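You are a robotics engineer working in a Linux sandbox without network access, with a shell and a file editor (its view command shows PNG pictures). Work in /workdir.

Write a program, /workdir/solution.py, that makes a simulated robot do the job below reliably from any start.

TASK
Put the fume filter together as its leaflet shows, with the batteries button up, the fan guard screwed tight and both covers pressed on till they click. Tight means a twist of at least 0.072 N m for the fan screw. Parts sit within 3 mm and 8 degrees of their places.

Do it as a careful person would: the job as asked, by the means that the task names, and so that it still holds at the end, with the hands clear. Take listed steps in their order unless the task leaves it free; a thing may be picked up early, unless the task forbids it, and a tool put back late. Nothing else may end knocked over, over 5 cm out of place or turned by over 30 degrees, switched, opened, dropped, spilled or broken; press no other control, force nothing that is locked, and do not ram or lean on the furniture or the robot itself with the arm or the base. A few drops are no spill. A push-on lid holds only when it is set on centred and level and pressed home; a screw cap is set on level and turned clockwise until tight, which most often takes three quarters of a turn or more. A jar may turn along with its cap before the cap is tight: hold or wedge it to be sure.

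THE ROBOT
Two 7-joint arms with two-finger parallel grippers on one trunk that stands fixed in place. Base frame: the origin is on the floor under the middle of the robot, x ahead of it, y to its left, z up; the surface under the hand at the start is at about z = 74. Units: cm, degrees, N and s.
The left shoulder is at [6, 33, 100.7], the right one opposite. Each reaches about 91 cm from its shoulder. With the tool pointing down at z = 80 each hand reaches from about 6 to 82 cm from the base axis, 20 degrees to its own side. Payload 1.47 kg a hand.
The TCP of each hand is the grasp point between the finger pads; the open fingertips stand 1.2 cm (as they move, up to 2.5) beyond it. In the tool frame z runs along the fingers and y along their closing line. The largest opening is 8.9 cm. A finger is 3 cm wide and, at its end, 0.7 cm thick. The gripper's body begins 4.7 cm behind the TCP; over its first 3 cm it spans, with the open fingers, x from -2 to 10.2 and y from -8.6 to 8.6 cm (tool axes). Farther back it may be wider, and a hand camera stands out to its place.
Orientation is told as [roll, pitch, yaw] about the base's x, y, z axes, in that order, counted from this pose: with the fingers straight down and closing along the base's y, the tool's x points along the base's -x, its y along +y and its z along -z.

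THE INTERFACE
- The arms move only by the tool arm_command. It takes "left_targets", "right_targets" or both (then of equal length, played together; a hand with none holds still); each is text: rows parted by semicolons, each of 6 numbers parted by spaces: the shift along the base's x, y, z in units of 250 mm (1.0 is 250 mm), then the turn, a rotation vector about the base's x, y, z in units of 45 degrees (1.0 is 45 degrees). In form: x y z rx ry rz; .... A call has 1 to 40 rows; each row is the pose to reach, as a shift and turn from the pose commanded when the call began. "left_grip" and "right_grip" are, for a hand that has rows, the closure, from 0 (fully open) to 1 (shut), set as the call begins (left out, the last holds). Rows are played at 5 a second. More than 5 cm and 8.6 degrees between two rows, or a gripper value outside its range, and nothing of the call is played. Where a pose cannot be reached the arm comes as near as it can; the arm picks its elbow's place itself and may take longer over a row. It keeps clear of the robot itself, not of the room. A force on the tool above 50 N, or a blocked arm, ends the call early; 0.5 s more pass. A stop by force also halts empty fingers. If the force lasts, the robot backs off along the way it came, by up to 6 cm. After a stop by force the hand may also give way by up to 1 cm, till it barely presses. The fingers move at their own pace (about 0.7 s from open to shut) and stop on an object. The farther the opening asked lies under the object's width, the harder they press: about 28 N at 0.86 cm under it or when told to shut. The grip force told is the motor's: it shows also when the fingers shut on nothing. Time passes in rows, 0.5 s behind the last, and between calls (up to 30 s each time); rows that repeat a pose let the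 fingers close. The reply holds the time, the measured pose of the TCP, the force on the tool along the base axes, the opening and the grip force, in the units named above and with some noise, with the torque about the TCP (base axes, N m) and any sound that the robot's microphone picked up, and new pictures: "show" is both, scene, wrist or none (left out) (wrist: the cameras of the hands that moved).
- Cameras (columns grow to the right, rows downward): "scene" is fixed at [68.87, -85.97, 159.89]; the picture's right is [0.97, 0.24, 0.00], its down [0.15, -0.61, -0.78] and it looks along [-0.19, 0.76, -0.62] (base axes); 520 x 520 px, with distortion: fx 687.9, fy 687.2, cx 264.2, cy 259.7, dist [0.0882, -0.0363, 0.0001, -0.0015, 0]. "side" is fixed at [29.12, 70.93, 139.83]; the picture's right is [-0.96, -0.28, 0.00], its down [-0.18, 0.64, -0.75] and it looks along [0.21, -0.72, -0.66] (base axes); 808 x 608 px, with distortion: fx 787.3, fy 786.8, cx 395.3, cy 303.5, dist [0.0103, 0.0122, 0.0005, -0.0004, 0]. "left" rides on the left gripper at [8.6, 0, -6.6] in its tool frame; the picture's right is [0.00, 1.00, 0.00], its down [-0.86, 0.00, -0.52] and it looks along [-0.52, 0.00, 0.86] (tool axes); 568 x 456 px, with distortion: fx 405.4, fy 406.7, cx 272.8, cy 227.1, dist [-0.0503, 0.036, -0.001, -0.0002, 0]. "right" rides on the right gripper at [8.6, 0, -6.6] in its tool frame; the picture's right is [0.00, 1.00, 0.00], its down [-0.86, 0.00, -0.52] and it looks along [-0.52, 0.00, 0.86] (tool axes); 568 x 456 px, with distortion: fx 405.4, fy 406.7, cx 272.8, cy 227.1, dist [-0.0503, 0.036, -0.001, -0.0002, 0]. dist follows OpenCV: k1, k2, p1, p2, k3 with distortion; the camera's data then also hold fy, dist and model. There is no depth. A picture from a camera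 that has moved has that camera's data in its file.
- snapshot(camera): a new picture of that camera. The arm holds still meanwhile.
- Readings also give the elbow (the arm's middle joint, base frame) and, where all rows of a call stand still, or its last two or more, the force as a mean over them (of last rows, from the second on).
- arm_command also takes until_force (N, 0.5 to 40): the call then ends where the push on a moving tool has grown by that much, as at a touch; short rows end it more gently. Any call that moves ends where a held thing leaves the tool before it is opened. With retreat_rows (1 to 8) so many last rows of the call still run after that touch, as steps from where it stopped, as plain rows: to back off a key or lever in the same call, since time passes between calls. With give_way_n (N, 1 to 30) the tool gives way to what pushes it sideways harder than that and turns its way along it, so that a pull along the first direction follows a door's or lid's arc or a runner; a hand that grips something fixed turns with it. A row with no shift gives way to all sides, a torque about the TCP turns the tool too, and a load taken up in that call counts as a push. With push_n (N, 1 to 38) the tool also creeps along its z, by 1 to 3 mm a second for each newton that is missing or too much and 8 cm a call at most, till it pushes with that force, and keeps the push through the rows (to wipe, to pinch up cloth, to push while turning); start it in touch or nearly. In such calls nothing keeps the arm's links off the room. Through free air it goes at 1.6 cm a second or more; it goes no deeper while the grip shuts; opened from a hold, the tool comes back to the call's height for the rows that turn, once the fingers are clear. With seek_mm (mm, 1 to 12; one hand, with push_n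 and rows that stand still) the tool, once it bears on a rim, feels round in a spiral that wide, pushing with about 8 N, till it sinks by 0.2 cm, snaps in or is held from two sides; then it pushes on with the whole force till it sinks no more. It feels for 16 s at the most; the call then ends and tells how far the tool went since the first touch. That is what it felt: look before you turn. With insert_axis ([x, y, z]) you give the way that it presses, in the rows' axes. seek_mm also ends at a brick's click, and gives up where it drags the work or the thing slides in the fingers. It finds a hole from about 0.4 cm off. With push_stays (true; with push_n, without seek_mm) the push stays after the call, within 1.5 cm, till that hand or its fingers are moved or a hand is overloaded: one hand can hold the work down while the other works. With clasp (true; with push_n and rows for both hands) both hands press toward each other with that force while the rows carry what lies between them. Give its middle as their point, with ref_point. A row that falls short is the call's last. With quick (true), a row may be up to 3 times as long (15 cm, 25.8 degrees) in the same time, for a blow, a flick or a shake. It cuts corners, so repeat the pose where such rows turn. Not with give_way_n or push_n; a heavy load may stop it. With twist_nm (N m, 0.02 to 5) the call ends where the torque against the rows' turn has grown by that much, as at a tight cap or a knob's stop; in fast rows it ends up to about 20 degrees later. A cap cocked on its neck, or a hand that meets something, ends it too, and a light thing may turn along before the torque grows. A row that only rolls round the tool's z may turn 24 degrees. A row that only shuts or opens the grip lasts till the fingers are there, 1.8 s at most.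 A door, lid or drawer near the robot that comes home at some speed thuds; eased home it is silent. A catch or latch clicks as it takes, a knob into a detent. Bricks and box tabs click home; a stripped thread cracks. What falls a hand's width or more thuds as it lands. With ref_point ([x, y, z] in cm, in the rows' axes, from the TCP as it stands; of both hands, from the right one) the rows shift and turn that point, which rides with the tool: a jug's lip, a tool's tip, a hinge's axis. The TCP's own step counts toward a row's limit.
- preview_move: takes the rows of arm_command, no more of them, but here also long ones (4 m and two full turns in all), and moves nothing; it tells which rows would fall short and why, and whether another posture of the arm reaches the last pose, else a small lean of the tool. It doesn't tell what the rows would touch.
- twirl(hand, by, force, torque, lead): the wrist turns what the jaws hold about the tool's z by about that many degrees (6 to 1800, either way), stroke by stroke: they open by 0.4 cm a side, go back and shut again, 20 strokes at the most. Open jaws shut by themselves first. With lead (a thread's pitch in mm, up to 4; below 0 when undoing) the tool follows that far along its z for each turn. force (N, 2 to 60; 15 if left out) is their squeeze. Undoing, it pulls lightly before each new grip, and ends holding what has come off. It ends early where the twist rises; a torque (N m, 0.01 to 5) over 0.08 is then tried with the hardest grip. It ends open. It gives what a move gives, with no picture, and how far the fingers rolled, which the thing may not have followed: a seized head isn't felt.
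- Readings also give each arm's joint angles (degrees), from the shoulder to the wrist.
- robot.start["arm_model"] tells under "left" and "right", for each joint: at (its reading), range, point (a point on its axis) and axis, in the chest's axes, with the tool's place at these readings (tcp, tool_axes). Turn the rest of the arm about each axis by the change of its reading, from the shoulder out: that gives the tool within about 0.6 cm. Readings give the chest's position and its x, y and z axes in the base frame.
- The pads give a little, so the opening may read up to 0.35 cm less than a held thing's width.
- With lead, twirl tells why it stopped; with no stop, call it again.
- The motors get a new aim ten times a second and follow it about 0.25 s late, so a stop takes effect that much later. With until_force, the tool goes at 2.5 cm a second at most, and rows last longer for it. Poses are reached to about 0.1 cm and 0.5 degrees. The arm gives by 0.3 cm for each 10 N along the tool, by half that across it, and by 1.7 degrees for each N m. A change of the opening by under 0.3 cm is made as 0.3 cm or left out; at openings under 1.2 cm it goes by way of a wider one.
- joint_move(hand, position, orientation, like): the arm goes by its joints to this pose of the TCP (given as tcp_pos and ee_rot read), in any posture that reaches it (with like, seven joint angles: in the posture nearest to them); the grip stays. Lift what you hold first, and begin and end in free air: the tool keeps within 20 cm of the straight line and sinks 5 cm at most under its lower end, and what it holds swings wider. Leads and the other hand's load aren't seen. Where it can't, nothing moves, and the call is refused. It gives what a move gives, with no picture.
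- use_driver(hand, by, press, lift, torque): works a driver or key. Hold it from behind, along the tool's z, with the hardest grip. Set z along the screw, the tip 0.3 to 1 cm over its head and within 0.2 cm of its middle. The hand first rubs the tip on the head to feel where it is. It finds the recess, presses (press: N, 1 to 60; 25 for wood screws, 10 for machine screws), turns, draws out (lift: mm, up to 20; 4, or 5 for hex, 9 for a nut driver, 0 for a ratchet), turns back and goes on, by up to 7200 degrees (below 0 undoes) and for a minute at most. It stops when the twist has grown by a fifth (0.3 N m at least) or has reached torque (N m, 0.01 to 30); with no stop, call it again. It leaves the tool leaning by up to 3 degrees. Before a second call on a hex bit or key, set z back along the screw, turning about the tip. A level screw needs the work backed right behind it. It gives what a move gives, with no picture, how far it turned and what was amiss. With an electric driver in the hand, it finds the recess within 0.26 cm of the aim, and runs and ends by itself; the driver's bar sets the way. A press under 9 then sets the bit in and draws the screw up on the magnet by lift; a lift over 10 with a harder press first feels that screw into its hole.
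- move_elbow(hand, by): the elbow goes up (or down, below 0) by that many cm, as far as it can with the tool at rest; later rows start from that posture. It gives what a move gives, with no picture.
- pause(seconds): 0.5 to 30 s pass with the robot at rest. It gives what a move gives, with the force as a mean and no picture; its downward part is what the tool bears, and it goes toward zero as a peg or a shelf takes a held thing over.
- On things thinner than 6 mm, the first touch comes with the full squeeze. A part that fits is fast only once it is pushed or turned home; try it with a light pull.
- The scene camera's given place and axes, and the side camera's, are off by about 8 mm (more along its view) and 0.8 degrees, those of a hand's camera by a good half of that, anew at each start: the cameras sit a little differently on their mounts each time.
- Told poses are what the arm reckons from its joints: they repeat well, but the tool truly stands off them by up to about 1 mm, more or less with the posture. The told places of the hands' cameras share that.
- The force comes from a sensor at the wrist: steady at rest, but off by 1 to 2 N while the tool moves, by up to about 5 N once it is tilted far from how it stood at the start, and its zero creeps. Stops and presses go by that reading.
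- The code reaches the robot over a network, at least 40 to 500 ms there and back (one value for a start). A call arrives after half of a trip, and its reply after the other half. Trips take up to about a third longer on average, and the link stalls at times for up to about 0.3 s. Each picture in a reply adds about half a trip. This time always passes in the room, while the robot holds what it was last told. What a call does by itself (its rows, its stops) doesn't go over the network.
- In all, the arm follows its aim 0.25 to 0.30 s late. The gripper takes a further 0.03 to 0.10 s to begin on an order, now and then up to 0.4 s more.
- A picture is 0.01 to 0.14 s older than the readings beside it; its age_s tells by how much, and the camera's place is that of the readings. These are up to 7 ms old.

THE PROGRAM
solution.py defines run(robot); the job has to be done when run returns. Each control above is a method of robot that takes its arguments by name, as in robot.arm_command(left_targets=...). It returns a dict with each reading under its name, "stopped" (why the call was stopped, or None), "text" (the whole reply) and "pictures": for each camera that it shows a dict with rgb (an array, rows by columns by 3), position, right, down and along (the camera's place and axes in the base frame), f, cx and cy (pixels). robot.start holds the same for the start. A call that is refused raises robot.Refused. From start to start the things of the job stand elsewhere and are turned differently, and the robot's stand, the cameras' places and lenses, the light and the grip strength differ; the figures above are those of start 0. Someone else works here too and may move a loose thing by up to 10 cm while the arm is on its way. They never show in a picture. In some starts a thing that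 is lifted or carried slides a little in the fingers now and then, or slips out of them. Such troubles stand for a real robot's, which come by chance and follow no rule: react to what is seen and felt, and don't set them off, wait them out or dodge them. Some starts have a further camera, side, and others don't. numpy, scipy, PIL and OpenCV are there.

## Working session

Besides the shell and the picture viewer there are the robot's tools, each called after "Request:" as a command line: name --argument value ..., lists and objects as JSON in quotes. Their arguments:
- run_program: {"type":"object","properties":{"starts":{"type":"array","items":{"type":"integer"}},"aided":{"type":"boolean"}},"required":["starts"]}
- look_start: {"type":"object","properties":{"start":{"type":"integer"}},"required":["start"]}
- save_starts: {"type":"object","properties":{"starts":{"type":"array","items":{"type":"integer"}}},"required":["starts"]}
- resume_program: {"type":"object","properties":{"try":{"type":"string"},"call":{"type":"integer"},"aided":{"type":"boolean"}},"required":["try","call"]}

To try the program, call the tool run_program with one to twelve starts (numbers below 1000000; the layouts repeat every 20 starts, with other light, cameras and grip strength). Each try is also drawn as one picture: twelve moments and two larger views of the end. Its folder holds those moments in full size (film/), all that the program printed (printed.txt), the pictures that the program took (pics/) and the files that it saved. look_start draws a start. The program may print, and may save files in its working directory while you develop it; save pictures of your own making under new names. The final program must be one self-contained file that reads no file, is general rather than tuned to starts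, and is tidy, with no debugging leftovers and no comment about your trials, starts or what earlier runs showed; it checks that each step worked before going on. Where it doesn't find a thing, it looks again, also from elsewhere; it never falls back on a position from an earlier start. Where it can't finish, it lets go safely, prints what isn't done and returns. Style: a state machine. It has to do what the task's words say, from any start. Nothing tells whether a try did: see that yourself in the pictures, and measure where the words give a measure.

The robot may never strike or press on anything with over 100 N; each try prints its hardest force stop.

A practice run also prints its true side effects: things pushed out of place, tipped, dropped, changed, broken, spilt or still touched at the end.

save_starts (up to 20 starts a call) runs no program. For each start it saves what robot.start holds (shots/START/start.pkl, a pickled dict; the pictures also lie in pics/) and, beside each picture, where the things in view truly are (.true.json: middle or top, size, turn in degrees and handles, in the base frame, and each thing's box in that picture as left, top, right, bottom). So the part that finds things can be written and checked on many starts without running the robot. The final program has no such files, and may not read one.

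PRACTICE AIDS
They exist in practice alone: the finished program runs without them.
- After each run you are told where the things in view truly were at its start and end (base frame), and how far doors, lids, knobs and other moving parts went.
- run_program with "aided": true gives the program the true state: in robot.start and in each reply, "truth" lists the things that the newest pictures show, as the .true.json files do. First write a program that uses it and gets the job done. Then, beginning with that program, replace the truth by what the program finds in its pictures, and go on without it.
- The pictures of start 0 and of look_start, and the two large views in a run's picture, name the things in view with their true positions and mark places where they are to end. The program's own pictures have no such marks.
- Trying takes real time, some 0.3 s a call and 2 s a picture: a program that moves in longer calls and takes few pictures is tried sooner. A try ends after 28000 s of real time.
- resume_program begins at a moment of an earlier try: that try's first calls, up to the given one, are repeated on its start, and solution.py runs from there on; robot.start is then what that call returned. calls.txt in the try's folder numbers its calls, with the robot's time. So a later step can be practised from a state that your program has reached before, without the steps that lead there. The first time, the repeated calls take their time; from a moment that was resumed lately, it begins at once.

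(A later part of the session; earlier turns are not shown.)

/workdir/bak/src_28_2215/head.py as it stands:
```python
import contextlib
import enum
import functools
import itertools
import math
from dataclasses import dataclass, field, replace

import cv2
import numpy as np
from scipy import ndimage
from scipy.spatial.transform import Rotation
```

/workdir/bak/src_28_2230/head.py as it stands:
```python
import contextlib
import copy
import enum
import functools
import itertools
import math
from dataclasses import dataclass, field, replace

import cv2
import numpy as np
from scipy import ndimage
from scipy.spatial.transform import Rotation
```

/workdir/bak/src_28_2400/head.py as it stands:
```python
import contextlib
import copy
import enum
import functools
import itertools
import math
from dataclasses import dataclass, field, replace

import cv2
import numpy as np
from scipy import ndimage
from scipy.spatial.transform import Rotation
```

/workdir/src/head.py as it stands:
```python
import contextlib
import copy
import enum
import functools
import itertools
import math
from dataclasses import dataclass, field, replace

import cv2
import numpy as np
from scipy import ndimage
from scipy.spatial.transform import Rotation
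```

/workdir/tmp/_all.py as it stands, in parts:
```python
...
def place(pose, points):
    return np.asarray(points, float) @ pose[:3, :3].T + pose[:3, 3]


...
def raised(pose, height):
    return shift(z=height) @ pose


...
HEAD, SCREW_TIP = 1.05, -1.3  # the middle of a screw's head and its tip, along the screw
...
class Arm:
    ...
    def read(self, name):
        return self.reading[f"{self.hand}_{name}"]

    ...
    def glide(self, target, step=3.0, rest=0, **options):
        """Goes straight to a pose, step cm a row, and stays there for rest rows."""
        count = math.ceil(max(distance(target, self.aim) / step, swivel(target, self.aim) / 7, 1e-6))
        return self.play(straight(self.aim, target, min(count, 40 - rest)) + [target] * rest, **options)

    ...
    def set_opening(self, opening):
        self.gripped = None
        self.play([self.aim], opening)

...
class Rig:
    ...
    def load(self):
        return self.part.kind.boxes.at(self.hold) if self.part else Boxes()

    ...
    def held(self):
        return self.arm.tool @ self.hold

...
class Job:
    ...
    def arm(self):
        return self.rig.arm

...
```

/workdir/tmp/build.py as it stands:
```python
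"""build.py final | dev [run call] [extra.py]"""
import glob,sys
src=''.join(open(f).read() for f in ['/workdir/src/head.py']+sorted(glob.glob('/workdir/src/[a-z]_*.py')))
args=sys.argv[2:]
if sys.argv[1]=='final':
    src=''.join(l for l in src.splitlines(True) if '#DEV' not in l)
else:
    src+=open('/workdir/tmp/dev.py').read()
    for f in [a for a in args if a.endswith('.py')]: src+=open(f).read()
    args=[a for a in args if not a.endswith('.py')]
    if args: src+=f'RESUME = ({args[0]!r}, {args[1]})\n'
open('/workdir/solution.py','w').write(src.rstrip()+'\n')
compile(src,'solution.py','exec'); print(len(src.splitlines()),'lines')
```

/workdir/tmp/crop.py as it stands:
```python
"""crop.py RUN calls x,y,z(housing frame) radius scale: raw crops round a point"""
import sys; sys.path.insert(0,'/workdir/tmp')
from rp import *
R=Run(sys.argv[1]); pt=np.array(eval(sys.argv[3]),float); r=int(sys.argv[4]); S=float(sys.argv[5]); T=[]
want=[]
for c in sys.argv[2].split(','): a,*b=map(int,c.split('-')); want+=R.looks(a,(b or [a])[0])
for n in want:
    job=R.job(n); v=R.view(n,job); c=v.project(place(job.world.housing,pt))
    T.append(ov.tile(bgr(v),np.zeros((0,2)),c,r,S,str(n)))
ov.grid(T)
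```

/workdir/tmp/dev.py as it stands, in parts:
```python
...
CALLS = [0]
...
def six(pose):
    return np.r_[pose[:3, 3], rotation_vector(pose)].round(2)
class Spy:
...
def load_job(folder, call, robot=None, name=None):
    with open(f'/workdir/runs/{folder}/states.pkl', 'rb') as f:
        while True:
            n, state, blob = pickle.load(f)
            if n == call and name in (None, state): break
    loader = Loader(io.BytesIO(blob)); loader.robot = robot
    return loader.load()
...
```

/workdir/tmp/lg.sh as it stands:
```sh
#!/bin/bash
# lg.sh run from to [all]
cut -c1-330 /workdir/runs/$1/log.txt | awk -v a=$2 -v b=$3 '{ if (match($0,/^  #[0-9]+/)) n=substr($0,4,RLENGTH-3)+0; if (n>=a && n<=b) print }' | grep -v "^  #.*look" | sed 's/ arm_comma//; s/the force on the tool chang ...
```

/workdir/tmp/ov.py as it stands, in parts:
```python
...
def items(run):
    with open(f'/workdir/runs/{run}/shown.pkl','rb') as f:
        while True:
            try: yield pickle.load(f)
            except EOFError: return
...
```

```bash
cd /workdir; tmp/lg.sh 024_start36 359 406 all| cut -c1-200; python3 tmp/crop.py 024_start36 360-415 5.5,2.7,2 60 2.6
```

```text
 #359 t=636.7 r n=2 {} p=[32.53, 1.9, 80.62] r=[0.4, 50.7, -57.6] f=[-0.6, 1.7, 1.4] w=0.87 
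== FIT @359 screw setbacks=0.5 cpu=54 wall=937
 #360 t=642.9 r n=27 {} p=[51.4, -7.86, 87.31] r=[0.1, -33.0, -179.6] f=[-0.2, 0.2, 1.4] w=0.87 
 #362 t=645.1 r n=3 {'uf': 5} p=[51.33, -7.86, 84.75] r=[0.0, -33.1, -179.6] f=[-0.2, 0.3, 1.6] w=0.87 
hold screw [-0.02 -0.01 -0.03 -0.01 0.01 0. ] 0.92 0.92 100
housing [0.04 -0.07 0. -0. 0. 0. ] 0.99 74
guard [-0.1 -0.14 0.02 0.04 -0.03 0.14] 0.96 148
 #364 t=646.5 r n=1 {} p=[51.33, -7.76, 84.62] r=[0.0, -33.0, 180.0] f=[0.2, 0.3, 1.6] w=0.87 
 #365 t=647.4 r n=1 {} p=[51.18, -7.75, 84.28] r=[0.0, -33.0, -179.5] f=[-0.2, 0.3, 1.6] w=0.87 
 #366 t=648.4 r n=1 {} p=[51.22, -7.84, 83.93] r=[-0.1, -33.5, 180.0] f=[-0.5, 0.4, 1.6] w=0.87 
aimed [0.06 -0.08 0.88 0.07 0.35 -0.3 ]
 #367 t=650.8 r n=8 {'uf': 2} p=[51.22, -7.83, 83.56] r=[-0.1, -33.5, -180.0] f=[-0.3, 0.3, 1.7] w=0.87 
 #368 t=652.0 r n=2 {'uf': 2} p=[51.18, -7.8, 83.1] r=[-0.1, -33.5, -180.0] f=[0.3, 0.5, 1.6] w=0.87 
lowered [0.02 -0.04 0.05 0.07 0.35 -0.3 ]
 #369 t=653.2 r n=1 {'grip': 0.798} p=[51.18, -7.82, 83.09] r=[-0.2, -33.5, -180.0] f=[-0.4, 0.2, 1.6] w=1.8 
 #370 t=654.5 r n=3 {} p=[51.18, -7.78, 88.19] r=[-0.2, -33.4, -180.0] f=[-0.4, 0.7, 1.8] w=1.8 
== CHECK @370 screw setbacks=0.5 cpu=54 wall=982
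guard [0.01 -0.13 -0. -0.12 0.06 -0.71] 0.97 329
hole 0.28
TROUBLE the part is not seen in its seat
== RECOVER @371 screw setbacks=1.5 cpu=54 wall=983
== LOCATE @371 screw setbacks=1.5 cpu=54 wall=983
 #372 t=659.2 r joint_mov n=1 {} p=[47.88, -7.86, 90.77] r=[0.2, 0.0, 0.2] f=[0.4, 0.1, 0.0] w=1.8 
 #374 t=662.3 r joint_mov n=1 {} p=[49.07, -6.65, 90.79] r=[0.0, 0.0, -89.8] f=[0.2, 0.0, 0.0] w=1.8 
 #376 t=664.9 r joint_mov n=1 {} p=[49.07, -14.59, 88.21] r=[0.3, 50.1, -89.9] f=[-0.1, 1.3, 0.4] w=1.8 
 #378 t=668.0 r joint_mov n=1 {} p=[48.83, -11.17, 89.6] r=[-19.5, 8.4, -135.6] f=[-0.4, 1.0, 0.8] w=1.8 
 #379 t=670.5 r joint_mov n=1 {} p=[48.55, -7.81, 90.88] r=[-0.2, 10.3, -179.9] f=[0.5, -0.1, -0.6] w=1.8 
guard [0.03 0.04 -0.03 0.07 0.04 -0.97] 0.95 338
hole 0.37
 #381 t=675.7 r joint_mov n=1 {} p=[47.74, -7.85, 90.91] r=[0.2, 0.1, -0.1] f=[0.2, 0.1, 0.0] w=1.8 
 #383 t=678.9 r joint_mov n=1 {} p=[48.95, -6.53, 90.9] r=[-0.1, -0.1, -90.0] f=[0.2, 0.2, -0.1] w=1.8 
 #385 t=681.5 r joint_mov n=1 {} p=[48.99, -14.43, 88.42] r=[0.1, 49.8, -89.8] f=[-0.7, 1.9, 0.6] w=1.8 
 #387 t=684.6 r joint_mov n=1 {} p=[48.75, -11.11, 89.71] r=[-19.7, 8.4, -135.5] f=[-0.2, 0.7, 0.7] w=1.8 
 #388 t=687.1 r joint_mov n=1 {} p=[48.5, -7.72, 90.97] r=[0.0, 10.2, -179.9] f=[0.5, 0.0, -0.9] w=1.8 
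inspect screw (([5.3 , 1.8 , 2.55, -6.06, 53.77, 11.75]), (0.56))
== PLAN @389 screw setbacks=1.5 cpu=68 wall=1031
plan screw right FIT tilt 28 w 0.9 2.7 cost 1.01 [5.3 1.8 2.55 -6.06 53.77 11.75] [5.5 2.7 2.3 0. 0. -90. ]
== TAKE @389 screw setbacks=1.5 cpu=68 wall=1032
 #390 t=702.0 r n=1 {'grip': 0.696} p=[48.49, -7.76, 90.94] r=[0.1, 10.1, -179.9] f=[0.3, -0.1, -0.7] w=2.67 
 #391 t=705.8 r joint_mov n=1 {} p=[48.97, -11.15, 89.96] r=[-0.2, 25.8, -77.5] f=[-0.1, 1.1, 0.6] w=2.67 
sight [0. 0.16 0. 0. 0. 3. ] 0.7
 #393 t=709.4 r n=7 {'uf': 4} p=[48.36, -8.2, 84.66] r=[-0.1, 26.0, -74.2] f=[-0.1, 0.9, 0.8] w=2.67 
sight [-0.06 0.06 0. 0. 0. 0. ] 0.57
 #395 t=710.8 r n=1 {} p=[48.36, -8.22, 84.57] r=[-0.1, 26.0, -74.2] f=[-0.2, 1.1, 0.5] w=2.67 
 #396 t=711.7 r n=1 {} p=[48.28, -8.08, 84.47] r=[-0.1, 26.0, -74.2] f=[-0.3, 0.8, 0.5] w=2.67 
 #397 t=713.3 r n=4 {'uf': 2} p=[48.31, -8.15, 83.83] r=[-0.1, 26.0, -74.2] f=[-0.3, 1.0, 0.8] w=2.67 
at take [-0.14 0. 0.29 0.12 0. -0.06]
 #398 t=714.6 r n=1 {'grip': 1.0} p=[48.29, -8.19, 83.88] r=[0.0, 26.0, -74.6] f=[-0.1, 0.0, 2.0] w=0.87 
 #399 t=715.8 r n=2 {} p=[48.22, -8.14, 86.81] r=[-0.1, 26.0, -74.7] f=[-0.2, 1.0, 0.0] w=0.87 
== FIT @399 screw setbacks=1.5 cpu=69 wall=1060
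 #400 t=720.0 r n=17 {} p=[50.91, -7.91, 87.28] r=[0.1, -27.8, 179.9] f=[-0.2, 0.3, 0.7] w=0.87 
 #402 t=722.1 r n=3 {'uf': 5} p=[50.97, -8.02, 84.88] r=[0.1, -27.8, 179.9] f=[0.1, -2.1, 3.8] w=0.87 
hold screw [0.01 0. 0.02 0. -0.01 -0. ] 0.29 0.29 100
TROUBLE the part is not seen in the fingers
== RECOVER @403 screw setbacks=2.5 cpu=69 wall=1076
 #404 t=723.4 r n=1 {} p=[50.85, -7.9, 85.01] r=[0.1, -27.8, -180.0] f=[-0.2, -0.6, 1.8] w=0.87 
== SET_DOWN @404 screw setbacks=2.5 cpu=71 wall=1081
 #405 t=727.8 r n=22 {} p=[44.6, -4.16, 84.84] r=[28.6, -9.9, 164.6] f=[0.3, -0.8, 0.3] w=0.0 row 7 the held thing left the tool 
TROUBLE the part has left the fingers
== RECOVER @405 screw setbacks=3.5 cpu=71 wall=1094
== LOCATE @405 screw setbacks=3.5 cpu=71 wall=1094
 #406 t=729.2 r joint_mov n=1 {} p=[44.64, -4.15, 87.28] r=[28.7, -10.0, 164.6] f=[0.2, -0.9, 0.3] w=0.0 
```

View /workdir/tmp/m.png

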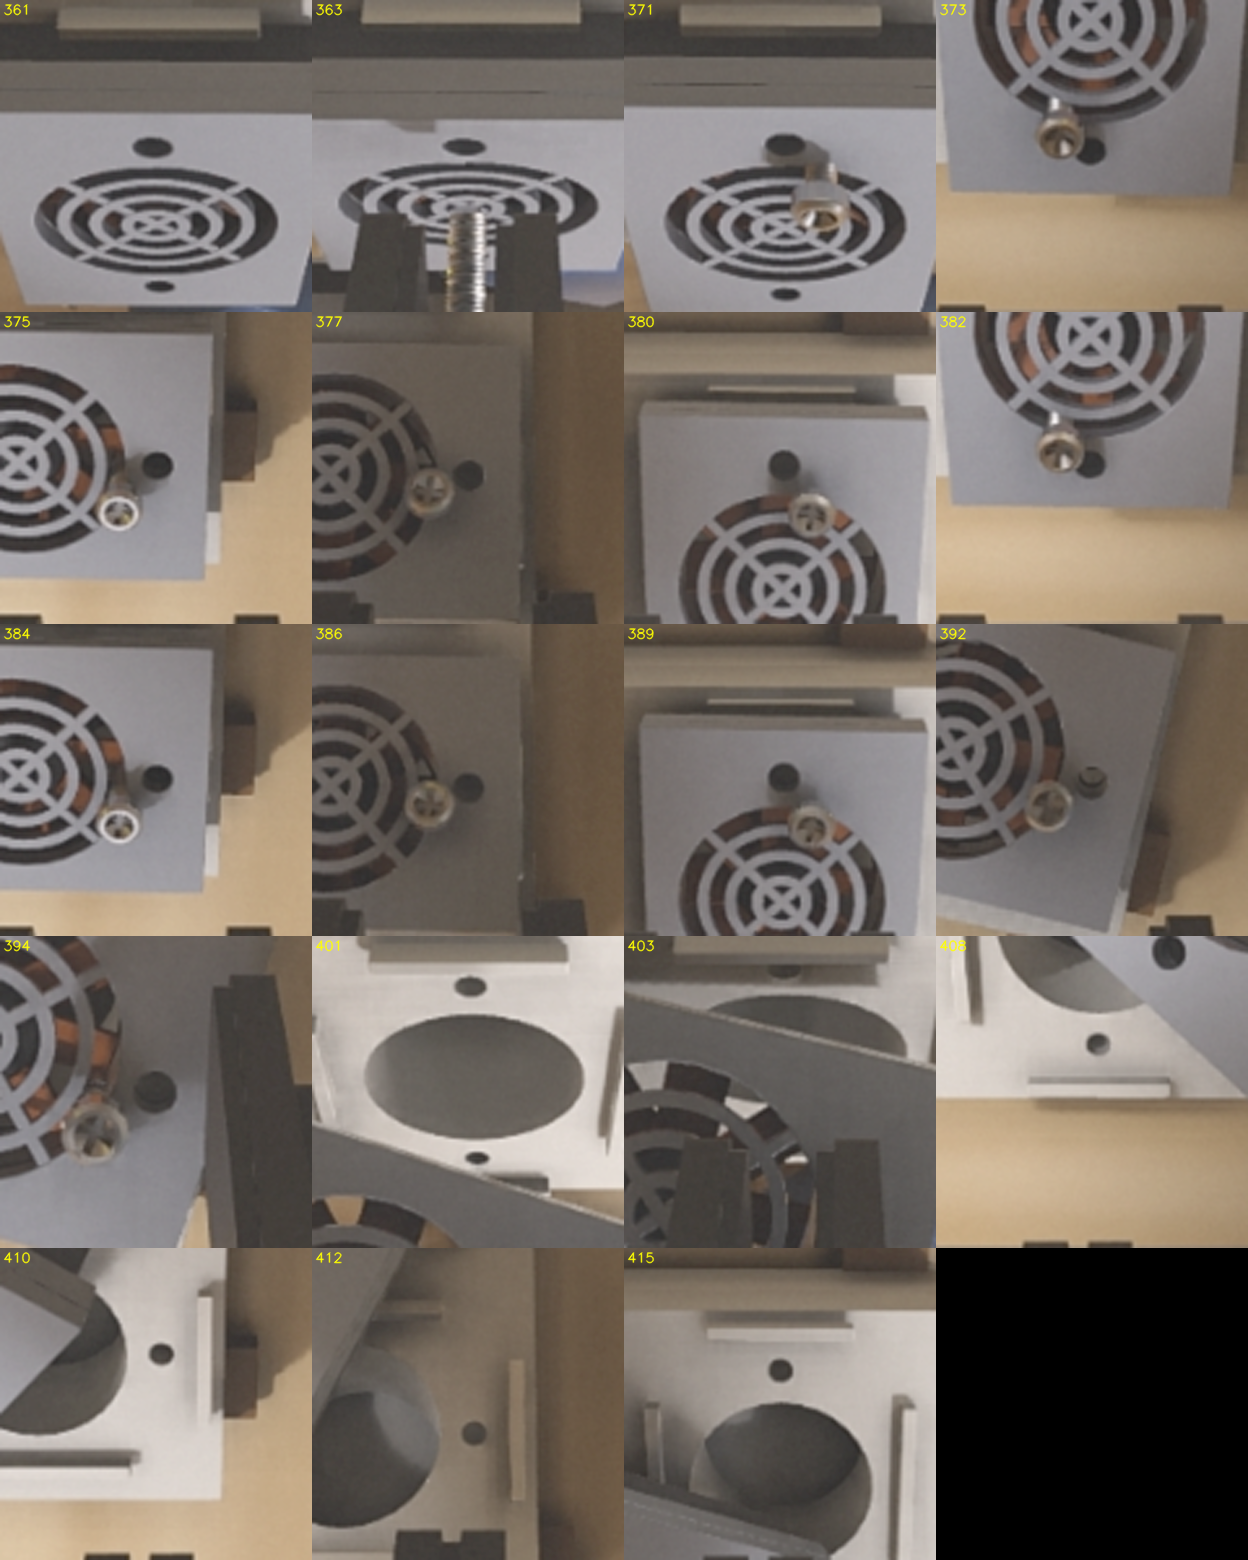

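```bash
cd /workdir; cat tmp/lib.py | head -60; ls shots | head -30; python3 - <<'E'
import json,glob
f=sorted(glob.glob('/workdir/shots/16/pics/*scene*.true.json')+glob.glob('/workdir/shots/16/*scene*.true.json'))
print(f)
d=json.load(open(f[0]))
for t in (d if isinstance(d,list) else d.get('things',d)):
    print(json.dumps(t)[:300])
E
head -5 runs/024_start36/calls.txt; sed -n 360,372p runs/024_start36/calls.txt | cut -c1-200
```

```text
import glob,sys,pickle,json,os
_src=''.join(open(f).read() for f in ['/workdir/src/head.py']+sorted(glob.glob('/workdir/src/[a-z]_*.py')))
_src+=open('/workdir/tmp/dev.py').read()+'\ndef note(*a): VERBOSE[0] and print(*a)\ndef show(*a): pass\nVERBOSE=[False]\n'
open('/workdir/tmp/_all.py','w').write(_src)
from _all import *
from mont import mont
np.set_printoptions(precision=3,suppress=True,linewidth=200)
def tool_of(r,h):
    T=shift(*r[h+'_tcp_pos']); T[:3,:3]=Rotation.from_euler('xyz',r[h+'_ee_rot'],degrees=True).as_matrix()@DOWN[:3,:3]; return T
def bgr(v): return np.ascontiguousarray(v.rgb[...,::-1]).astype(np.uint8)
def load_views(run,mounts=None,width=OPEN):
    mounts=mounts if mounts is not None else {h:Mount() for h in HANDS}
    out=[]
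    for f in sorted(glob.glob(f'/workdir/runs/{run}/pics/*.png'),key=lambda f:(int(os.path.basename(f).split('_')[0]),f)):
        n,h=os.path.basename(f)[:-4].split('_')
        if h not in HANDS or int(n)==0: continue
        p=json.load(open(f[:-4]+'.json')); p['rgb']=cv2.imread(f)[...,::-1]
        v=View(p,width,mounts[h]); v.hand=h; v.name=f'{n}{h[0]}'; out.append(v)
    return out
SHORT={'blue cartridge cover':'blue cover','carbon cartridge':'carbon','fan guard':'guard','fan screw':'screw','filter fan':'fan','fume filter housing':'H','fume filter parts board':'B','green battery':'battery','green battery cover':'green cover','stubby screwdriver':'driver','yellow dust filter':'yellow','fume filter leaflet':'L'}
def truth(start):
    T={}
    for f in glob.glob(f'/workdir/shots/{start%20}/pics/*.true.json'):
        for t in json.load(open(f))['things']:
            if t['name'] in SHORT: T[(t['name'],tuple(t['centre']))]=dict(t,kind=SHORT[t['name']])
    return list(T.values())
def calibrated(run):
    cal=pickle.load(open('/workdir/tmp/cal2.pkl','rb'))
    return load_views(run,{h:Mount(*cal[run,h][:2]) for h in HANDS}),{h:cal[run,h][2] for h in HANDS}
def draw(v,edges,pose,im=None,S=1,col=(0,0,255),screens=Boxes()):
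    im=cv2.resize(bgr(v),None,fx=S,fy=S,interpolation=cv2.INTER_CUBIC) if im is None else im
    m=find_marks(v,edges,pose,2,screens)
    for q in (v.project(place(pose,m.points))+.5)*S-.5: cv2.circle(im,tuple((q*16).astype(int)),12,col,-1,16,4)
    return im
def crop(im,c,r):
    return cv2.getRectSubPix(im,(2*r,2*r),(float(c[0]),float(c[1])))
def gamma(im,g=.7): return (255*(im/255.)**g).astype(np.uint8)
KIND={'driver':DRIVER,'battery':BATTERY,'yellow':FILTER,'carbon':CARTRIDGE,'fan':FAN,'guard':GUARD,'blue cover':BLUE_COVER,'green cover':GREEN_COVER,'screw':SCREW}
def world_of(st,rng=np.random.default_rng(0)):
    T=truth(st); w=World(); H=[t for t in T if t['kind']=='H'][0]['centre']
    w.housing=shift(H[0],H[1],78.5)@turn(Z,-90); w.leaflet=w.housing@shift(0,14.0,TABLE_TOP)@turn(X,62)
    for t in T:
        if t['kind'] in KIND and 'size' in t and t['kind']!='driver':
            k=KIND[t['kind']]; P=shift(*t['centre'])@turn(Z,t['yaw'])
            if k is SCREW: P=shift(*t['centre'][:2],75.25)@turn(Z,rng.uniform(0,360))@turn(Y,83)
            elif k is BATTERY and t['tilt']>5: P=shift(*t['centre'])@turn(Z,0 if t['tilt']<80 else 180)@turn(Y,t['tilt'])
            elif k is CARTRIDGE and t['tilt']>5: P=P@turn(Y,t['tilt'])
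            elif t['tilt']>5:
                c=place(inverse(w.housing),t['centre']); out=w.housing[:3,:3]@(X if abs(c[0])-33>c[1]-11 else Y)
                P=shift(*t['centre'])@turn(np.cross(Z,out),t['tilt'])@turn(Z,t['yaw'])
            w.parts.append(Part(k,P))
    return w

def state(path):
    H,active,housing,leaflet,parts,arms,calls=pickle.load(open('/workdir/runs/'+path,'rb'))
    return H,{h:Mount(c,t) for h,(c,t,_) in arms.items()},parts

def surveyed(st):
    run=os.path.basename(glob.glob(f'/workdir/runs/02[01]_start{st}')[0])
    H,out=pickle.load(open(f'/workdir/runs/{run}/cal.pkl','rb'))
0
1
10
11
12
13
14
15
16
17
18
19
2
3
4
5
6
7
8
9
['/workdir/shots/16/pics/000_scene.true.json']
{"name": "green battery", "centre": [60.0, 2.4, 76.3], "size": [1.8, 1.8, 5.2], "yaw": 19.0, "tilt": 49, "foot_top_z": [73.8, 78.8], "box": [386, 231, 416, 252]}
{"name": "green battery", "centre": [54.9, 14.8, 77.5], "size": [1.8, 1.8, 5.2], "yaw": 153.0, "tilt": 0, "foot_top_z": [74.9, 80.1], "box": [359, 178, 372, 204]}
{"name": "yellow dust filter", "centre": [40.5, 24.0, 77.5], "size": [1.0, 4.6, 5.2], "yaw": -90.0, "tilt": 0, "foot_top_z": [74.9, 80.1], "box": [278, 149, 301, 173]}
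{"name": "carbon cartridge", "centre": [54.2, -7.5, 77.5], "size": [1.6, 4.6, 5.2], "yaw": 129.0, "tilt": 0, "foot_top_z": [74.9, 80.1], "box": [359, 258, 390, 298]}
{"name": "carbon cartridge", "centre": [30.1, 13.2, 77.5], "size": [1.6, 4.6, 5.2], "yaw": -1.0, "tilt": 0, "foot_top_z": [74.9, 80.1], "box": [229, 177, 241, 213]}
{"name": "filter fan", "centre": [52.0, -18.2, 75.6], "size": [5.0, 6.8, 1.4], "yaw": -26.0, "tilt": 0, "foot_top_z": [74.9, 76.3], "box": [342, 314, 389, 363]}
{"name": "fan guard", "centre": [57.7, -31.8, 75.2], "size": [5.6, 7.4, 0.9], "yaw": 28.0, "tilt": 11, "foot_top_z": [74.0, 76.5], "box": [386, 390, 451, 454]}
{"name": "fan screw", "centre": [39.5, 15.5, 75.2], "size": [0.9, 0.9, 2.6], "yaw": -178.0, "tilt": 83, "foot_top_z": [74.5, 75.9], "box": [281, 193, 289, 203]}
{"name": "fan screw", "centre": [30.8, -4.2, 75.2], "size": [0.9, 0.9, 2.6], "yaw": -89.0, "tilt": 83, "foot_top_z": [74.5, 75.9], "box": [226, 266, 242, 274]}
{"name": "green battery cover", "centre": [59.3, 26.2, 75.6], "size": [3.1, 5.4, 2.4], "yaw": 7.0, "tilt": 19, "foot_top_z": [74.0, 77.3], "box": [369, 149, 394, 177]}
{"name": "blue cartridge cover", "centre": [31.1, -10.9, 76.1], "size": [6.7, 5.7, 2.4], "yaw": 54.0, "tilt": 0, "foot_top_z": [74.9, 77.3], "box": [205, 273, 259, 322]}
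{"name": "stubby screwdriver", "centre": [37.0, -28.7, 79.7], "size": [9.5, 3.6, 3.3], "yaw": 95.0, "tilt": 83, "foot_top_z": [74.8, 84.6], "handles": [[37.0, -29.0, 82.3]], "box": [254, 355, 279, 392]}
{"name": "fume filter housing", "centre": [46.5, -2.5, 76.9], "size": [18.4, 8.0, 4.0], "yaw": -90.0, "tilt": 0, "foot_top_z": [74.9, 78.9], "box": [300, 215, 354, 307]}
{"name": "fume filter parts board", "centre": [41.0, -2.5, 75.9], "size": [66.0, 33.0, 3.9], "yaw": -90.0, "tilt": 0, "foot_top_z": [74.0, 77.9], "box": [173, 152, 416, 451]}
{"name": "fume filter leaflet", "centre": [70.6, -3.7, 87.3], "size": [42.0, 19.3, 26.5], "yaw": -88.0, "tilt": 0, "foot_top_z": [74.0, 100.5], "box": [392, 70, 530, 385]}
{"name": "folded teal t-shirt", "centre": [42.6, 49.1, 76.9], "size": [28.6, 37.2, 2.0], "yaw": -89.0, "tilt": 0, "foot_top_z": [76.0, 77.9], "box": [218, 65, 381, 135]}
1 0.9 s arm_command
2 3.4 s joint_move
3 4.3 s arm_command
4 7.7 s joint_move
5 10.7 s joint_move
360 642.9 s arm_command
361 643.1 s snapshot
362 645.1 s arm_command
363 645.3 s snapshot
364 646.5 s arm_command
365 647.4 s arm_command
366 648.4 s arm_command
367 650.8 s arm_command
368 652.0 s arm_command
369 653.2 s arm_command
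370 654.5 s arm_command
371 654.8 s snapshot
372 659.2 s joint_move
```

```bash
cd /workdir; cat > tmp/x_probe.py <<'E'

def run(robot):
    robot = Spy(robot)
    job = load_job('024_start36', 359, robot); CALLS[0] = 363
    rig = job.rig; arm = rig.arm; arm.reading = robot.start; arm.commanded = arm.told
    def tell(label):
        r = robot.snapshot(camera='right')
        print(label, 'held', rig.held[:3, 3], 'axis', rig.held[:3, 2], 'tip', place(rig.held, SCREW_TIP * Z))
        for t in r['truth']:
            if t['name'] in ('fan screw', 'fan guard', 'filter fan', 'fume filter housing'): print('   ', {k: v for k, v in t.items() if k not in ('box', 'size')})
        robot.snapshot(camera='scene')
    print('housing', six(job.world.housing))
    tell('start')
    for k in range(4):
        arm.glide(raised(arm.aim, -0.4), 0.1, until_force=2)
        tell(k)
E
python3 tmp/build.py dev tmp/x_probe.py
```

```text
2430 lines
```

Request:
resume_program --try "024_start36" --call 366 --aided true

```text
start 36: the program ran to its end; ended at 659 s after 14 calls; force stops 0; side effects: fume screw0 is still touched; picture: runs/025_start36/film.png
truly, at the start (base frame, cm): green battery middle [60.0, 2.4, 76.3], turned 19.0 degrees; green battery middle [54.9, 14.8, 77.5], turned 153.0 degrees; yellow dust filter middle [40.5, 24.0, 77.5], turned -90.0 degrees; carbon cartridge middle [54.2, -7.5, 77.5], turned 129.0 degrees; carbon cartridge middle [30.1, 13.2, 77.5], turned -1.0 degrees; filter fan middle [52.0, -18.2, 75.6], turned -26.0 degrees; fan guard middle [57.7, -31.8, 75.2], turned 28.0 degrees; fan screw middle [39.5, 15.5, 75.2], turned -178.0 degrees; fan screw middle [30.8, -4.2, 75.2], turned -89.0 degrees; green battery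 cover middle [59.3, 26.2, 75.6], turned 7.0 degrees; blue cartridge cover middle [31.1, -10.9, 76.1], turned 54.0 degrees; stubby screwdriver middle [37.0, -28.7, 79.7], turned 95.0 degrees; fume filter housing middle [46.5, -2.5, 76.9], turned -90.0 degrees; fume filter parts board middle [41.0, -2.5, 75.9], turned -90.0 degrees; fume filter leaflet middle [70.6, -3.7, 87.3], turned -88.0 degrees; folded teal t-shirt middle [42.6, 49.1, 76.9], turned -89.0 degrees
truly, at the end (base frame, cm): green battery middle [45.2, 5.0, 77.9], turned 36.0 degrees; green battery middle [47.6, 5.0, 77.9], turned 148.0 degrees; yellow dust filter middle [46.4, 2.0, 77.9], turned -90.0 degrees; carbon cartridge middle [46.4, -2.1, 77.9], turned -90.0 degrees; carbon cartridge middle [46.4, 0.1, 77.9], turned -90.0 degrees; filter fan middle [46.4, -7.9, 79.2], turned -90.0 degrees; fan guard middle [46.4, -7.8, 79.8], turned 90.0 degrees; fan screw middle [49.0, -7.8, 80.3], turned 15.0 degrees; fan screw middle [30.8, -4.2, 75.2], turned -89.0 degrees; green battery cover middle [59.4, 26.2, 75.6], turned 7.0 degrees; blue cartridge cover middle [31.1, -10.9, 76.1], turned 54.0 degrees; fume filter housing middle [46.4, -2.4, 76.9], turned -90.0 degrees; fume filter parts board middle [41.0, -2.5, 75.9], turned -90.0 degrees; fume filter leaflet middle [70.6, -3.7, 87.3], turned -88.0 degrees; stubby screwdriver middle [37.0, -28.6, 79.7], turned 95.0 degrees; folded teal t-shirt middle [42.6, 49.1, 76.9], turned -89.0 degrees
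4] axis [ 0.01 -0.    1.  ] tip [48.99 -7.82 80.04]
    {'name': 'filter fan', 'centre': [46.4, -7.9, 79.2], 'yaw': -90.0, 'tilt': 0, 'foot_top_z': [78.5, 79.9]}
    {'name': 'fan guard', 'centre': [46.4, -7.8, 79.8], 'yaw': 90.0, 'tilt': 0, 'foot_top_z': [79.4, 80.3]}
    {'name': 'fan screw', 'centre': [49.0, -7.8, 81.4], 'yaw': 15.0, 'tilt': 1, 'foot_top_z': [80.1, 82.7]}
    {'name': 'fan screw', 'centre': [30.8, -4.2, 75.2], 'yaw': -89.0, 'tilt': 83, 'foot_top_z': [74.5, 75.9]}
    {'name': 'fume filter housing', 'centre': [46.4, -2.4, 76.9], 'yaw': -90.0, 'tilt': 0, 'foot_top_z': [74.9, 78.9]}
1 held [48.99 -7.81 80.97] axis [ 0.01 -0.    1.  ] tip [48.98 -7.8  79.67]
    {'name': 'filter fan', 'centre': [46.4, -7.9, 79.2], 'yaw': -90.0, 'tilt': 0, 'foot_top_z': [78.5, 79.9]}
    {'name': 'fan guard', 'centre': [46.4, -7.8, 79.8], 'yaw': 90.0, 'tilt': 0, 'foot_top_z': [79.4, 80.3]}
    {'name': 'fan screw', 'centre': [49.0, -7.8, 81.0], 'yaw': 15.0, 'tilt': 1, 'foot_top_z': [79.7, 82.3]}
    {'name': 'fan screw', 'centre': [30.8, -4.2, 75.2], 'yaw': -89.0, 'tilt': 83, 'foot_top_z': [74.5, 75.9]}
    {'name': 'fume filter housing', 'centre': [46.4, -2.4, 76.9], 'yaw': -90.0, 'tilt': 0, 'foot_top_z': [74.9, 78.9]}
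2 held [48.97 -7.79 80.57] axis [ 0.01 -0.    1.  ] tip [48.96 -7.78 79.27]
    {'name': 'filter fan', 'centre': [46.4, -7.9, 79.2], 'yaw': -90.0, 'tilt': 0, 'foot_top_z': [78.5, 79.9]}
    {'name': 'fan guard', 'centre': [46.4, -7.8, 79.8], 'yaw': 90.0, 'tilt': 0, 'foot_top_z': [79.4, 80.3]}
    {'name': 'fan screw', 'centre': [49.0, -7.8, 80.6], 'yaw': 15.0, 'tilt': 0, 'foot_top_z': [79.3, 81.9]}
    {'name': 'fan screw', 'centre': [30.8, -4.2, 75.2], 'yaw': -89.0, 'tilt': 83, 'foot_top_z': [74.5, 75.9]}
    {'name': 'fume filter housing', 'centre': [46.4, -2.4, 76.9], 'yaw': -90.0, 'tilt': 0, 'foot_top_z': [74.9, 78.9]}
3 held [49.05 -7.8  80.29] axis [ 0.01 -0.    1.  ] tip [49.04 -7.8  78.99]
    {'name': 'filter fan', 'centre': [46.4, -7.9, 79.2], 'yaw': -90.0, 'tilt': 0, 'foot_top_z': [78.5, 79.9]}
    {'name': 'fan guard', 'centre': [46.4, -7.8, 79.8], 'yaw': 90.0, 'tilt': 0, 'foot_top_z': [79.4, 80.3]}
    {'name': 'fan screw', 'centre': [49.0, -7.8, 80.3], 'yaw': 15.0, 'tilt': 0, 'foot_top_z': [79.0, 81.6]}
    {'name': 'fan screw', 'centre': [30.8, -4.2, 75.2], 'yaw': -89.0, 'tilt': 83, 'foot_top_z': [74.5, 75.9]}
    {'name': 'fume filter housing', 'centre': [46.4, -2.4, 76.9], 'yaw': -90.0, 'tilt': 0, 'foot_top_z': [74.9, 78.9]}
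```

```bash
cd /workdir; cat > tmp/x_probe.py <<'E'

def run(robot):
    robot = Spy(robot)
    job = load_job('024_start36', 359, robot); CALLS[0] = 363
    rig = job.rig; arm = rig.arm; arm.reading = robot.start; arm.commanded = arm.told
    def tell(label):
        r = robot.snapshot(camera='right')
        print(label, 'held', rig.held[:3, 3], arm.width, arm.read('force'), [(t['centre'], t['tilt']) for t in r['truth'] if t['name'] == 'fan screw' and t['centre'][0] > 40])
    tell('start')
    arm.glide(raised(arm.aim, -0.37), 0.06, until_force=2); tell('a')
    arm.glide(raised(arm.aim, -0.45), 0.3, until_force=2); tell('b')
    arm.set_opening(1.8); tell('open')
    for k in range(4):
        arm.glide(raised(arm.aim, 0.5), 2)
        tell(k)
E
python3 tmp/build.py dev tmp/x_probe.py
```

```text
2429 lines
```

Request:
resume_program --try "024_start36" --call 366 --aided true

```text
start 36: the program ran to its end; ended at 659 s after 15 calls; force stops 0; side effects: none; picture: runs/026_start36/film.png
truly, at the start (base frame, cm): green battery middle [60.0, 2.4, 76.3], turned 19.0 degrees; green battery middle [54.9, 14.8, 77.5], turned 153.0 degrees; yellow dust filter middle [40.5, 24.0, 77.5], turned -90.0 degrees; carbon cartridge middle [54.2, -7.5, 77.5], turned 129.0 degrees; carbon cartridge middle [30.1, 13.2, 77.5], turned -1.0 degrees; filter fan middle [52.0, -18.2, 75.6], turned -26.0 degrees; fan guard middle [57.7, -31.8, 75.2], turned 28.0 degrees; fan screw middle [39.5, 15.5, 75.2], turned -178.0 degrees; fan screw middle [30.8, -4.2, 75.2], turned -89.0 degrees; green battery cover middle [59.3, 26.2, 75.6], turned 7.0 degrees; blue cartridge cover middle [31.1, -10.9, 76.1], turned 54.0 degrees; stubby screwdriver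 middle [37.0, -28.7, 79.7], turned 95.0 degrees; fume filter housing middle [46.5, -2.5, 76.9], turned -90.0 degrees; fume filter parts board middle [41.0, -2.5, 75.9], turned -90.0 degrees; fume filter leaflet middle [70.6, -3.7, 87.3], turned -88.0 degrees; folded teal t-shirt middle [42.6, 49.1, 76.9], turned -89.0 degrees
truly, at the end (base frame, cm): green battery middle [45.2, 5.0, 77.9], turned 36.0 degrees; green battery middle [47.6, 5.0, 77.9], turned 148.0 degrees; yellow dust filter middle [46.4, 2.0, 77.9], turned -90.0 degrees; carbon cartridge middle [46.4, -2.1, 77.9], turned -90.0 degrees; carbon cartridge middle [46.4, 0.1, 77.9], turned -90.0 degrees; filter fan middle [46.4, -7.9, 79.2], turned -90.0 degrees; fan guard middle [46.4, -7.9, 79.8], turned 89.0 degrees; fan screw middle [49.1, -7.9, 79.7], turned 2.0 degrees; fan screw middle [30.8, -4.2, 75.2], turned -89.0 degrees; green battery cover middle [59.4, 26.2, 75.6], turned 7.0 degrees; blue cartridge cover middle [31.1, -10.9, 76.1], turned 54.0 degrees; fume filter housing middle [46.4, -2.4, 76.9], turned -90.0 degrees; fume filter parts board middle [41.0, -2.5, 75.9], turned -90.0 degrees; fume filter leaflet middle [70.6, -3.7, 87.3], turned -88.0 degrees; stubby screwdriver middle [37.0, -28.6, 79.7], turned 95.0 degrees; folded teal t-shirt middle [42.6, 49.1, 76.9], turned -89.0 degrees
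start held [49.01 -7.84 81.68] 0.87 [-0.5, 0.4, 1.6] [([49.0, -7.8, 81.7], 1)]
a held [49.   -7.83 81.37] 0.87 [-0.5, 0.3, 1.8] [([49.0, -7.8, 81.4], 1)]
b held [48.97 -7.8  80.91] 0.87 [0.8, 0.2, 1.6] [([49.0, -7.8, 80.9], 0)]
open held [48.97 -7.8  80.92] 1.8 [-0.2, 0.4, 1.6] [([49.1, -7.9, 79.7], 0)]
0 held [48.97 -7.83 81.47] 1.8 [-0.4, 0.6, 1.5] [([49.1, -7.9, 79.7], 0)]
1 held [48.96 -7.8  81.93] 1.8 [-0.4, 0.3, 1.4] [([49.1, -7.9, 79.7], 0)]
2 held [48.94 -7.82 82.45] 1.8 [-0.2, 0.3, 1.3] [([49.1, -7.9, 79.7], 0)]
3 held [48.98 -7.86 82.9 ] 1.8 [-0.4, 0.3, 1.6] [([49.1, -7.9, 79.7], 0)]
```

```bash
cd /workdir; cat > tmp/x_probe.py <<'E'

def run(robot):
    robot = Spy(robot)
    job = load_job('024_start36', 359, robot); CALLS[0] = 363
    rig = job.rig; arm = rig.arm; arm.reading = robot.start; arm.commanded = arm.told
    def tell(label):
        r = robot.snapshot(camera='right')
        print(label, 'held', rig.held[:3, 3], arm.width, arm.read('force'), [(t['centre'], t['tilt']) for t in r['truth'] if t['name'] == 'fan screw' and t['centre'][0] > 40])
    tell('start')
    for k in range(4):
        arm.glide(raised(arm.aim, 0.5), 2)
        tell(k)
E
python3 tmp/build.py dev tmp/x_probe.py
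```

```text
2426 lines
```

Request:
resume_program --try "024_start36" --call 369 --aided true

```text
start 36: the program ran to its end; ended at 659 s after 9 calls; force stops 0; side effects: none; picture: runs/027_start36/film.png
truly, at the start (base frame, cm): green battery middle [60.0, 2.4, 76.3], turned 19.0 degrees; green battery middle [54.9, 14.8, 77.5], turned 153.0 degrees; yellow dust filter middle [40.5, 24.0, 77.5], turned -90.0 degrees; carbon cartridge middle [54.2, -7.5, 77.5], turned 129.0 degrees; carbon cartridge middle [30.1, 13.2, 77.5], turned -1.0 degrees; filter fan middle [52.0, -18.2, 75.6], turned -26.0 degrees; fan guard middle [57.7, -31.8, 75.2], turned 28.0 degrees; fan screw middle [39.5, 15.5, 75.2], turned -178.0 degrees; fan screw middle [30.8, -4.2, 75.2], turned -89.0 degrees; green battery cover middle [59.3, 26.2, 75.6], turned 7.0 degrees; blue cartridge cover middle [31.1, -10.9, 76.1], turned 54.0 degrees; stubby screwdriver middle [37.0, -28.7, 79.7], turned 95.0 degrees; fume filter housing middle [46.5, -2.5, 76.9], turned -90.0 degrees; fume filter parts board middle [41.0, -2.5, 75.9], turned -90.0 degrees; fume filter leaflet middle [70.6, -3.7, 87.3], turned -88.0 degrees; folded teal t-shirt middle [42.6, 49.1, 76.9], turned -89.0 degrees
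truly, at the end (base frame, cm): green battery middle [45.2, 5.0, 77.9], turned 36.0 degrees; green battery middle [47.6, 5.0, 77.9], turned 148.0 degrees; yellow dust filter middle [46.4, 2.0, 77.9], turned -90.0 degrees; carbon cartridge middle [46.4, -2.1, 77.9], turned -90.0 degrees; carbon cartridge middle [46.4, 0.1, 77.9], turned -90.0 degrees; filter fan middle [46.4, -7.9, 79.2], turned -91.0 degrees; fan guard middle [46.4, -7.9, 79.9], turned 89.0 degrees; fan screw middle [48.4, -8.6, 79.9], turned -11.0 degrees; fan screw middle [30.8, -4.2, 75.2], turned -89.0 degrees; green battery cover middle [59.4, 26.2, 75.6], turned 7.0 degrees; blue cartridge cover middle [31.1, -10.9, 76.1], turned 54.0 degrees; fume filter housing middle [46.4, -2.4, 76.9], turned -90.0 degrees; fume filter parts board middle [41.0, -2.5, 75.9], turned -90.0 degrees; fume filter leaflet middle [70.6, -3.7, 87.3], turned -88.0 degrees; stubby screwdriver middle [37.0, -28.6, 79.7], turned 95.0 degrees; folded teal t-shirt middle [42.6, 49.1, 76.9], turned -89.0 degrees
start held [48.97 -7.81 80.85] 1.8 [-0.4, 0.2, 1.6] [([48.4, -8.3, 79.9], 2)]
0 held [48.95 -7.82 81.41] 1.8 [-0.4, 0.3, 1.8] [([48.4, -8.6, 79.9], 2)]
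1 held [48.97 -7.83 81.89] 1.8 [-0.3, 0.1, 1.4] [([48.4, -8.6, 79.9], 2)]
2 held [48.96 -7.82 82.36] 1.8 [0.1, 0.2, 1.6] [([48.4, -8.6, 79.9], 2)]
3 held [48.95 -7.85 82.88] 1.8 [-0.3, 0.3, 1.7] [([48.4, -8.6, 79.9], 2)]
```

```bash
cd /workdir; grep -v "^  #" runs/024_start34/log.txt | awk '/== PLAN.*screw/{on=1} on' | cut -c1-170 | head -90; cat runs/024_start34/printed.txt
```

```text
== PLAN @356 screw setbacks=0 cpu=61 wall=882
plan screw right FIT tilt 28 w 0.9 2.7 cost 1.59 [  19.8   -12.57   -3.26   98.11   35.25 -109.13] [ 5.5  2.7  2.3 -0.  -0.  75. ]
== TAKE @356 screw setbacks=0 cpu=61 wall=882
sight [-0.18 -0.08  0.    0.   -0.   -5.  ] 0.88
sight [ 0.    0.04  0.   -0.    0.    6.25] 0.87
at take [-0.03 -0.06 -0.01 -0.02  0.2   0.08]
== FIT @368 screw setbacks=0 cpu=62 wall=913
hold screw [ 0.01  0.01  0.01 -0.   -0.    0.  ] 0.45 0.45 106
housing [ 0.06 -0.05 -0.   -0.   -0.   -0.03] 0.92 58
guard [ 0.11  0.14  0.01  0.14  0.04 -0.8 ] 0.94 342
aimed [-0.05 -0.02  1.01 -0.31 -0.08 -0.3 ]
lowered [-0.04  0.01  0.82 -0.1   0.38  0.24]
peck [ 0.17 -0.05  0.96 -0.22 -0.1  -0.36]
lowered [ 0.17 -0.04  0.83 -0.1   0.38 -0.26]
peck [-0.02 -0.03  0.98 -0.1   0.38 -0.36]
lowered [-0.06  0.02  0.07 -0.1   0.38 -0.26]
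== CHECK @391 screw setbacks=0 cpu=62 wall=991
guard [ 0.06  0.14 -0.04  0.11  0.13  0.18] 0.91 344
hole 1.07
== PLAN @392 screw setbacks=0 cpu=62 wall=992
plan screw left SET_DOWN tilt 84 w 0.9 2.7 cost 1.91 [ 11.41  -0.64  -3.25  11.52  83.51 -12.86] [  -0.    -12.     -3.24 -120.44   -0.    133.77]
== TAKE @392 screw setbacks=0 cpu=66 wall=995
sight [ 0.   -0.07  0.    0.   -0.   -1.25] 0.58
sight [ 0.04 -0.04  0.    0.    0.   -4.75] 0.16
TROUBLE the part is not where it was
== RECOVER @400 screw setbacks=1 cpu=66 wall=1015
== LOCATE @401 screw setbacks=1 cpu=66 wall=1016
guard [ 0.03  0.12 -0.03 -0.05 -0.03 -0.17] 0.94 313
hole 0.52
inspect screw (array([ 11.46,  -0.72,  -3.25,  10.36,  83.62, -11.57]), np.float64(0.73))
== PLAN @419 screw setbacks=1 cpu=68 wall=1053
plan screw right SET_DOWN tilt 84 w 0.9 2.7 cost 2.66 [ 11.46  -0.72  -3.25  10.36  83.62 -11.57] [ -0.   -12.    -3.24  -0.    84.    -0.  ]
== TAKE @419 screw setbacks=1 cpu=72 wall=1058
sight [ 0.02 -0.    0.   -0.   -0.    4.  ] 0.43
sight [ 0.    0.01 -0.   -0.    0.   -6.75] 0.17
TROUBLE the part is not where it was
== RECOVER @426 screw setbacks=2 cpu=73 wall=1076
== LOCATE @427 screw setbacks=2 cpu=73 wall=1078
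guard [ 0.04  0.13 -0.03 -0.03 -0.02 -0.06] 0.94 309
hole 0.55
inspect screw (array([  9.64,   2.9 ,  -2.5 ,  35.4 ,  45.3 , -70.25]), np.float64(0.54))
== PLAN @446 screw setbacks=2 cpu=92 wall=1130
TROUBLE there is no way to take the part
== RECOVER @446 screw setbacks=3 cpu=93 wall=1130
== LOCATE @446 screw setbacks=3 cpu=93 wall=1130
guard [ 0.06  0.14 -0.05 -0.06 -0.02 -0.14] 0.95 309
hole 0.53
inspect screw (array([  9.55,   2.82,  -2.55,  59.85,  67.85, -66.61]), np.float64(0.56))
== PLAN @466 screw setbacks=3 cpu=111 wall=1196
TROUBLE there is no way to take the part
== RECOVER @466 screw setbacks=4 cpu=111 wall=1197
== LOCATE @466 screw setbacks=4 cpu=111 wall=1197
guard [ 0.03  0.15 -0.04 -0.07 -0.01 -0.12] 0.94 308
hole 0.52
inspect screw (array([  9.57,   2.83,  -2.55,  60.03,  67.75, -66.8 ]), np.float64(0.55))
== PLAN @486 screw setbacks=4 cpu=133 wall=1266
TROUBLE there is no way to take the part
== RECOVER @486 screw setbacks=5 cpu=134 wall=1267
== LOCATE @486 screw setbacks=5 cpu=134 wall=1267
guard [ 0.05  0.15 -0.03 -0.01 -0.02 -0.18] 0.95 308
hole 0.5
inspect screw (array([  7.09,   0.01,   2.08,  66.46,  63.8 , -73.95]), np.float64(0.6))
inspect screw (array([  7.28,   0.05,   2.08, -59.12,  68.33,  65.72]), np.float64(0.59))
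== PLAN @515 screw setbacks=5 cpu=166 wall=1376
TROUBLE there is no way to take the part
== FINISH @515 screw setbacks=6 cpu=169 wall=1379
END cpu=169
take, screw: the part is not where it was
take, screw: the part is not where it was
plan, screw: there is no way to take the part
plan, screw: there is no way to take the part
plan, screw: there is no way to take the part
plan, screw: there is no way to take the part
Not done: screw, screwdriver, blue cover, green cover, tightening a screw, tightening a screw
```

```bash
cd /workdir; python3 tmp/ov.py 80 2 024_start34:393-400:sight 024_start34:411-426:sight,inspect 024_start34:436-446:inspect
```

```text
(no output)
```

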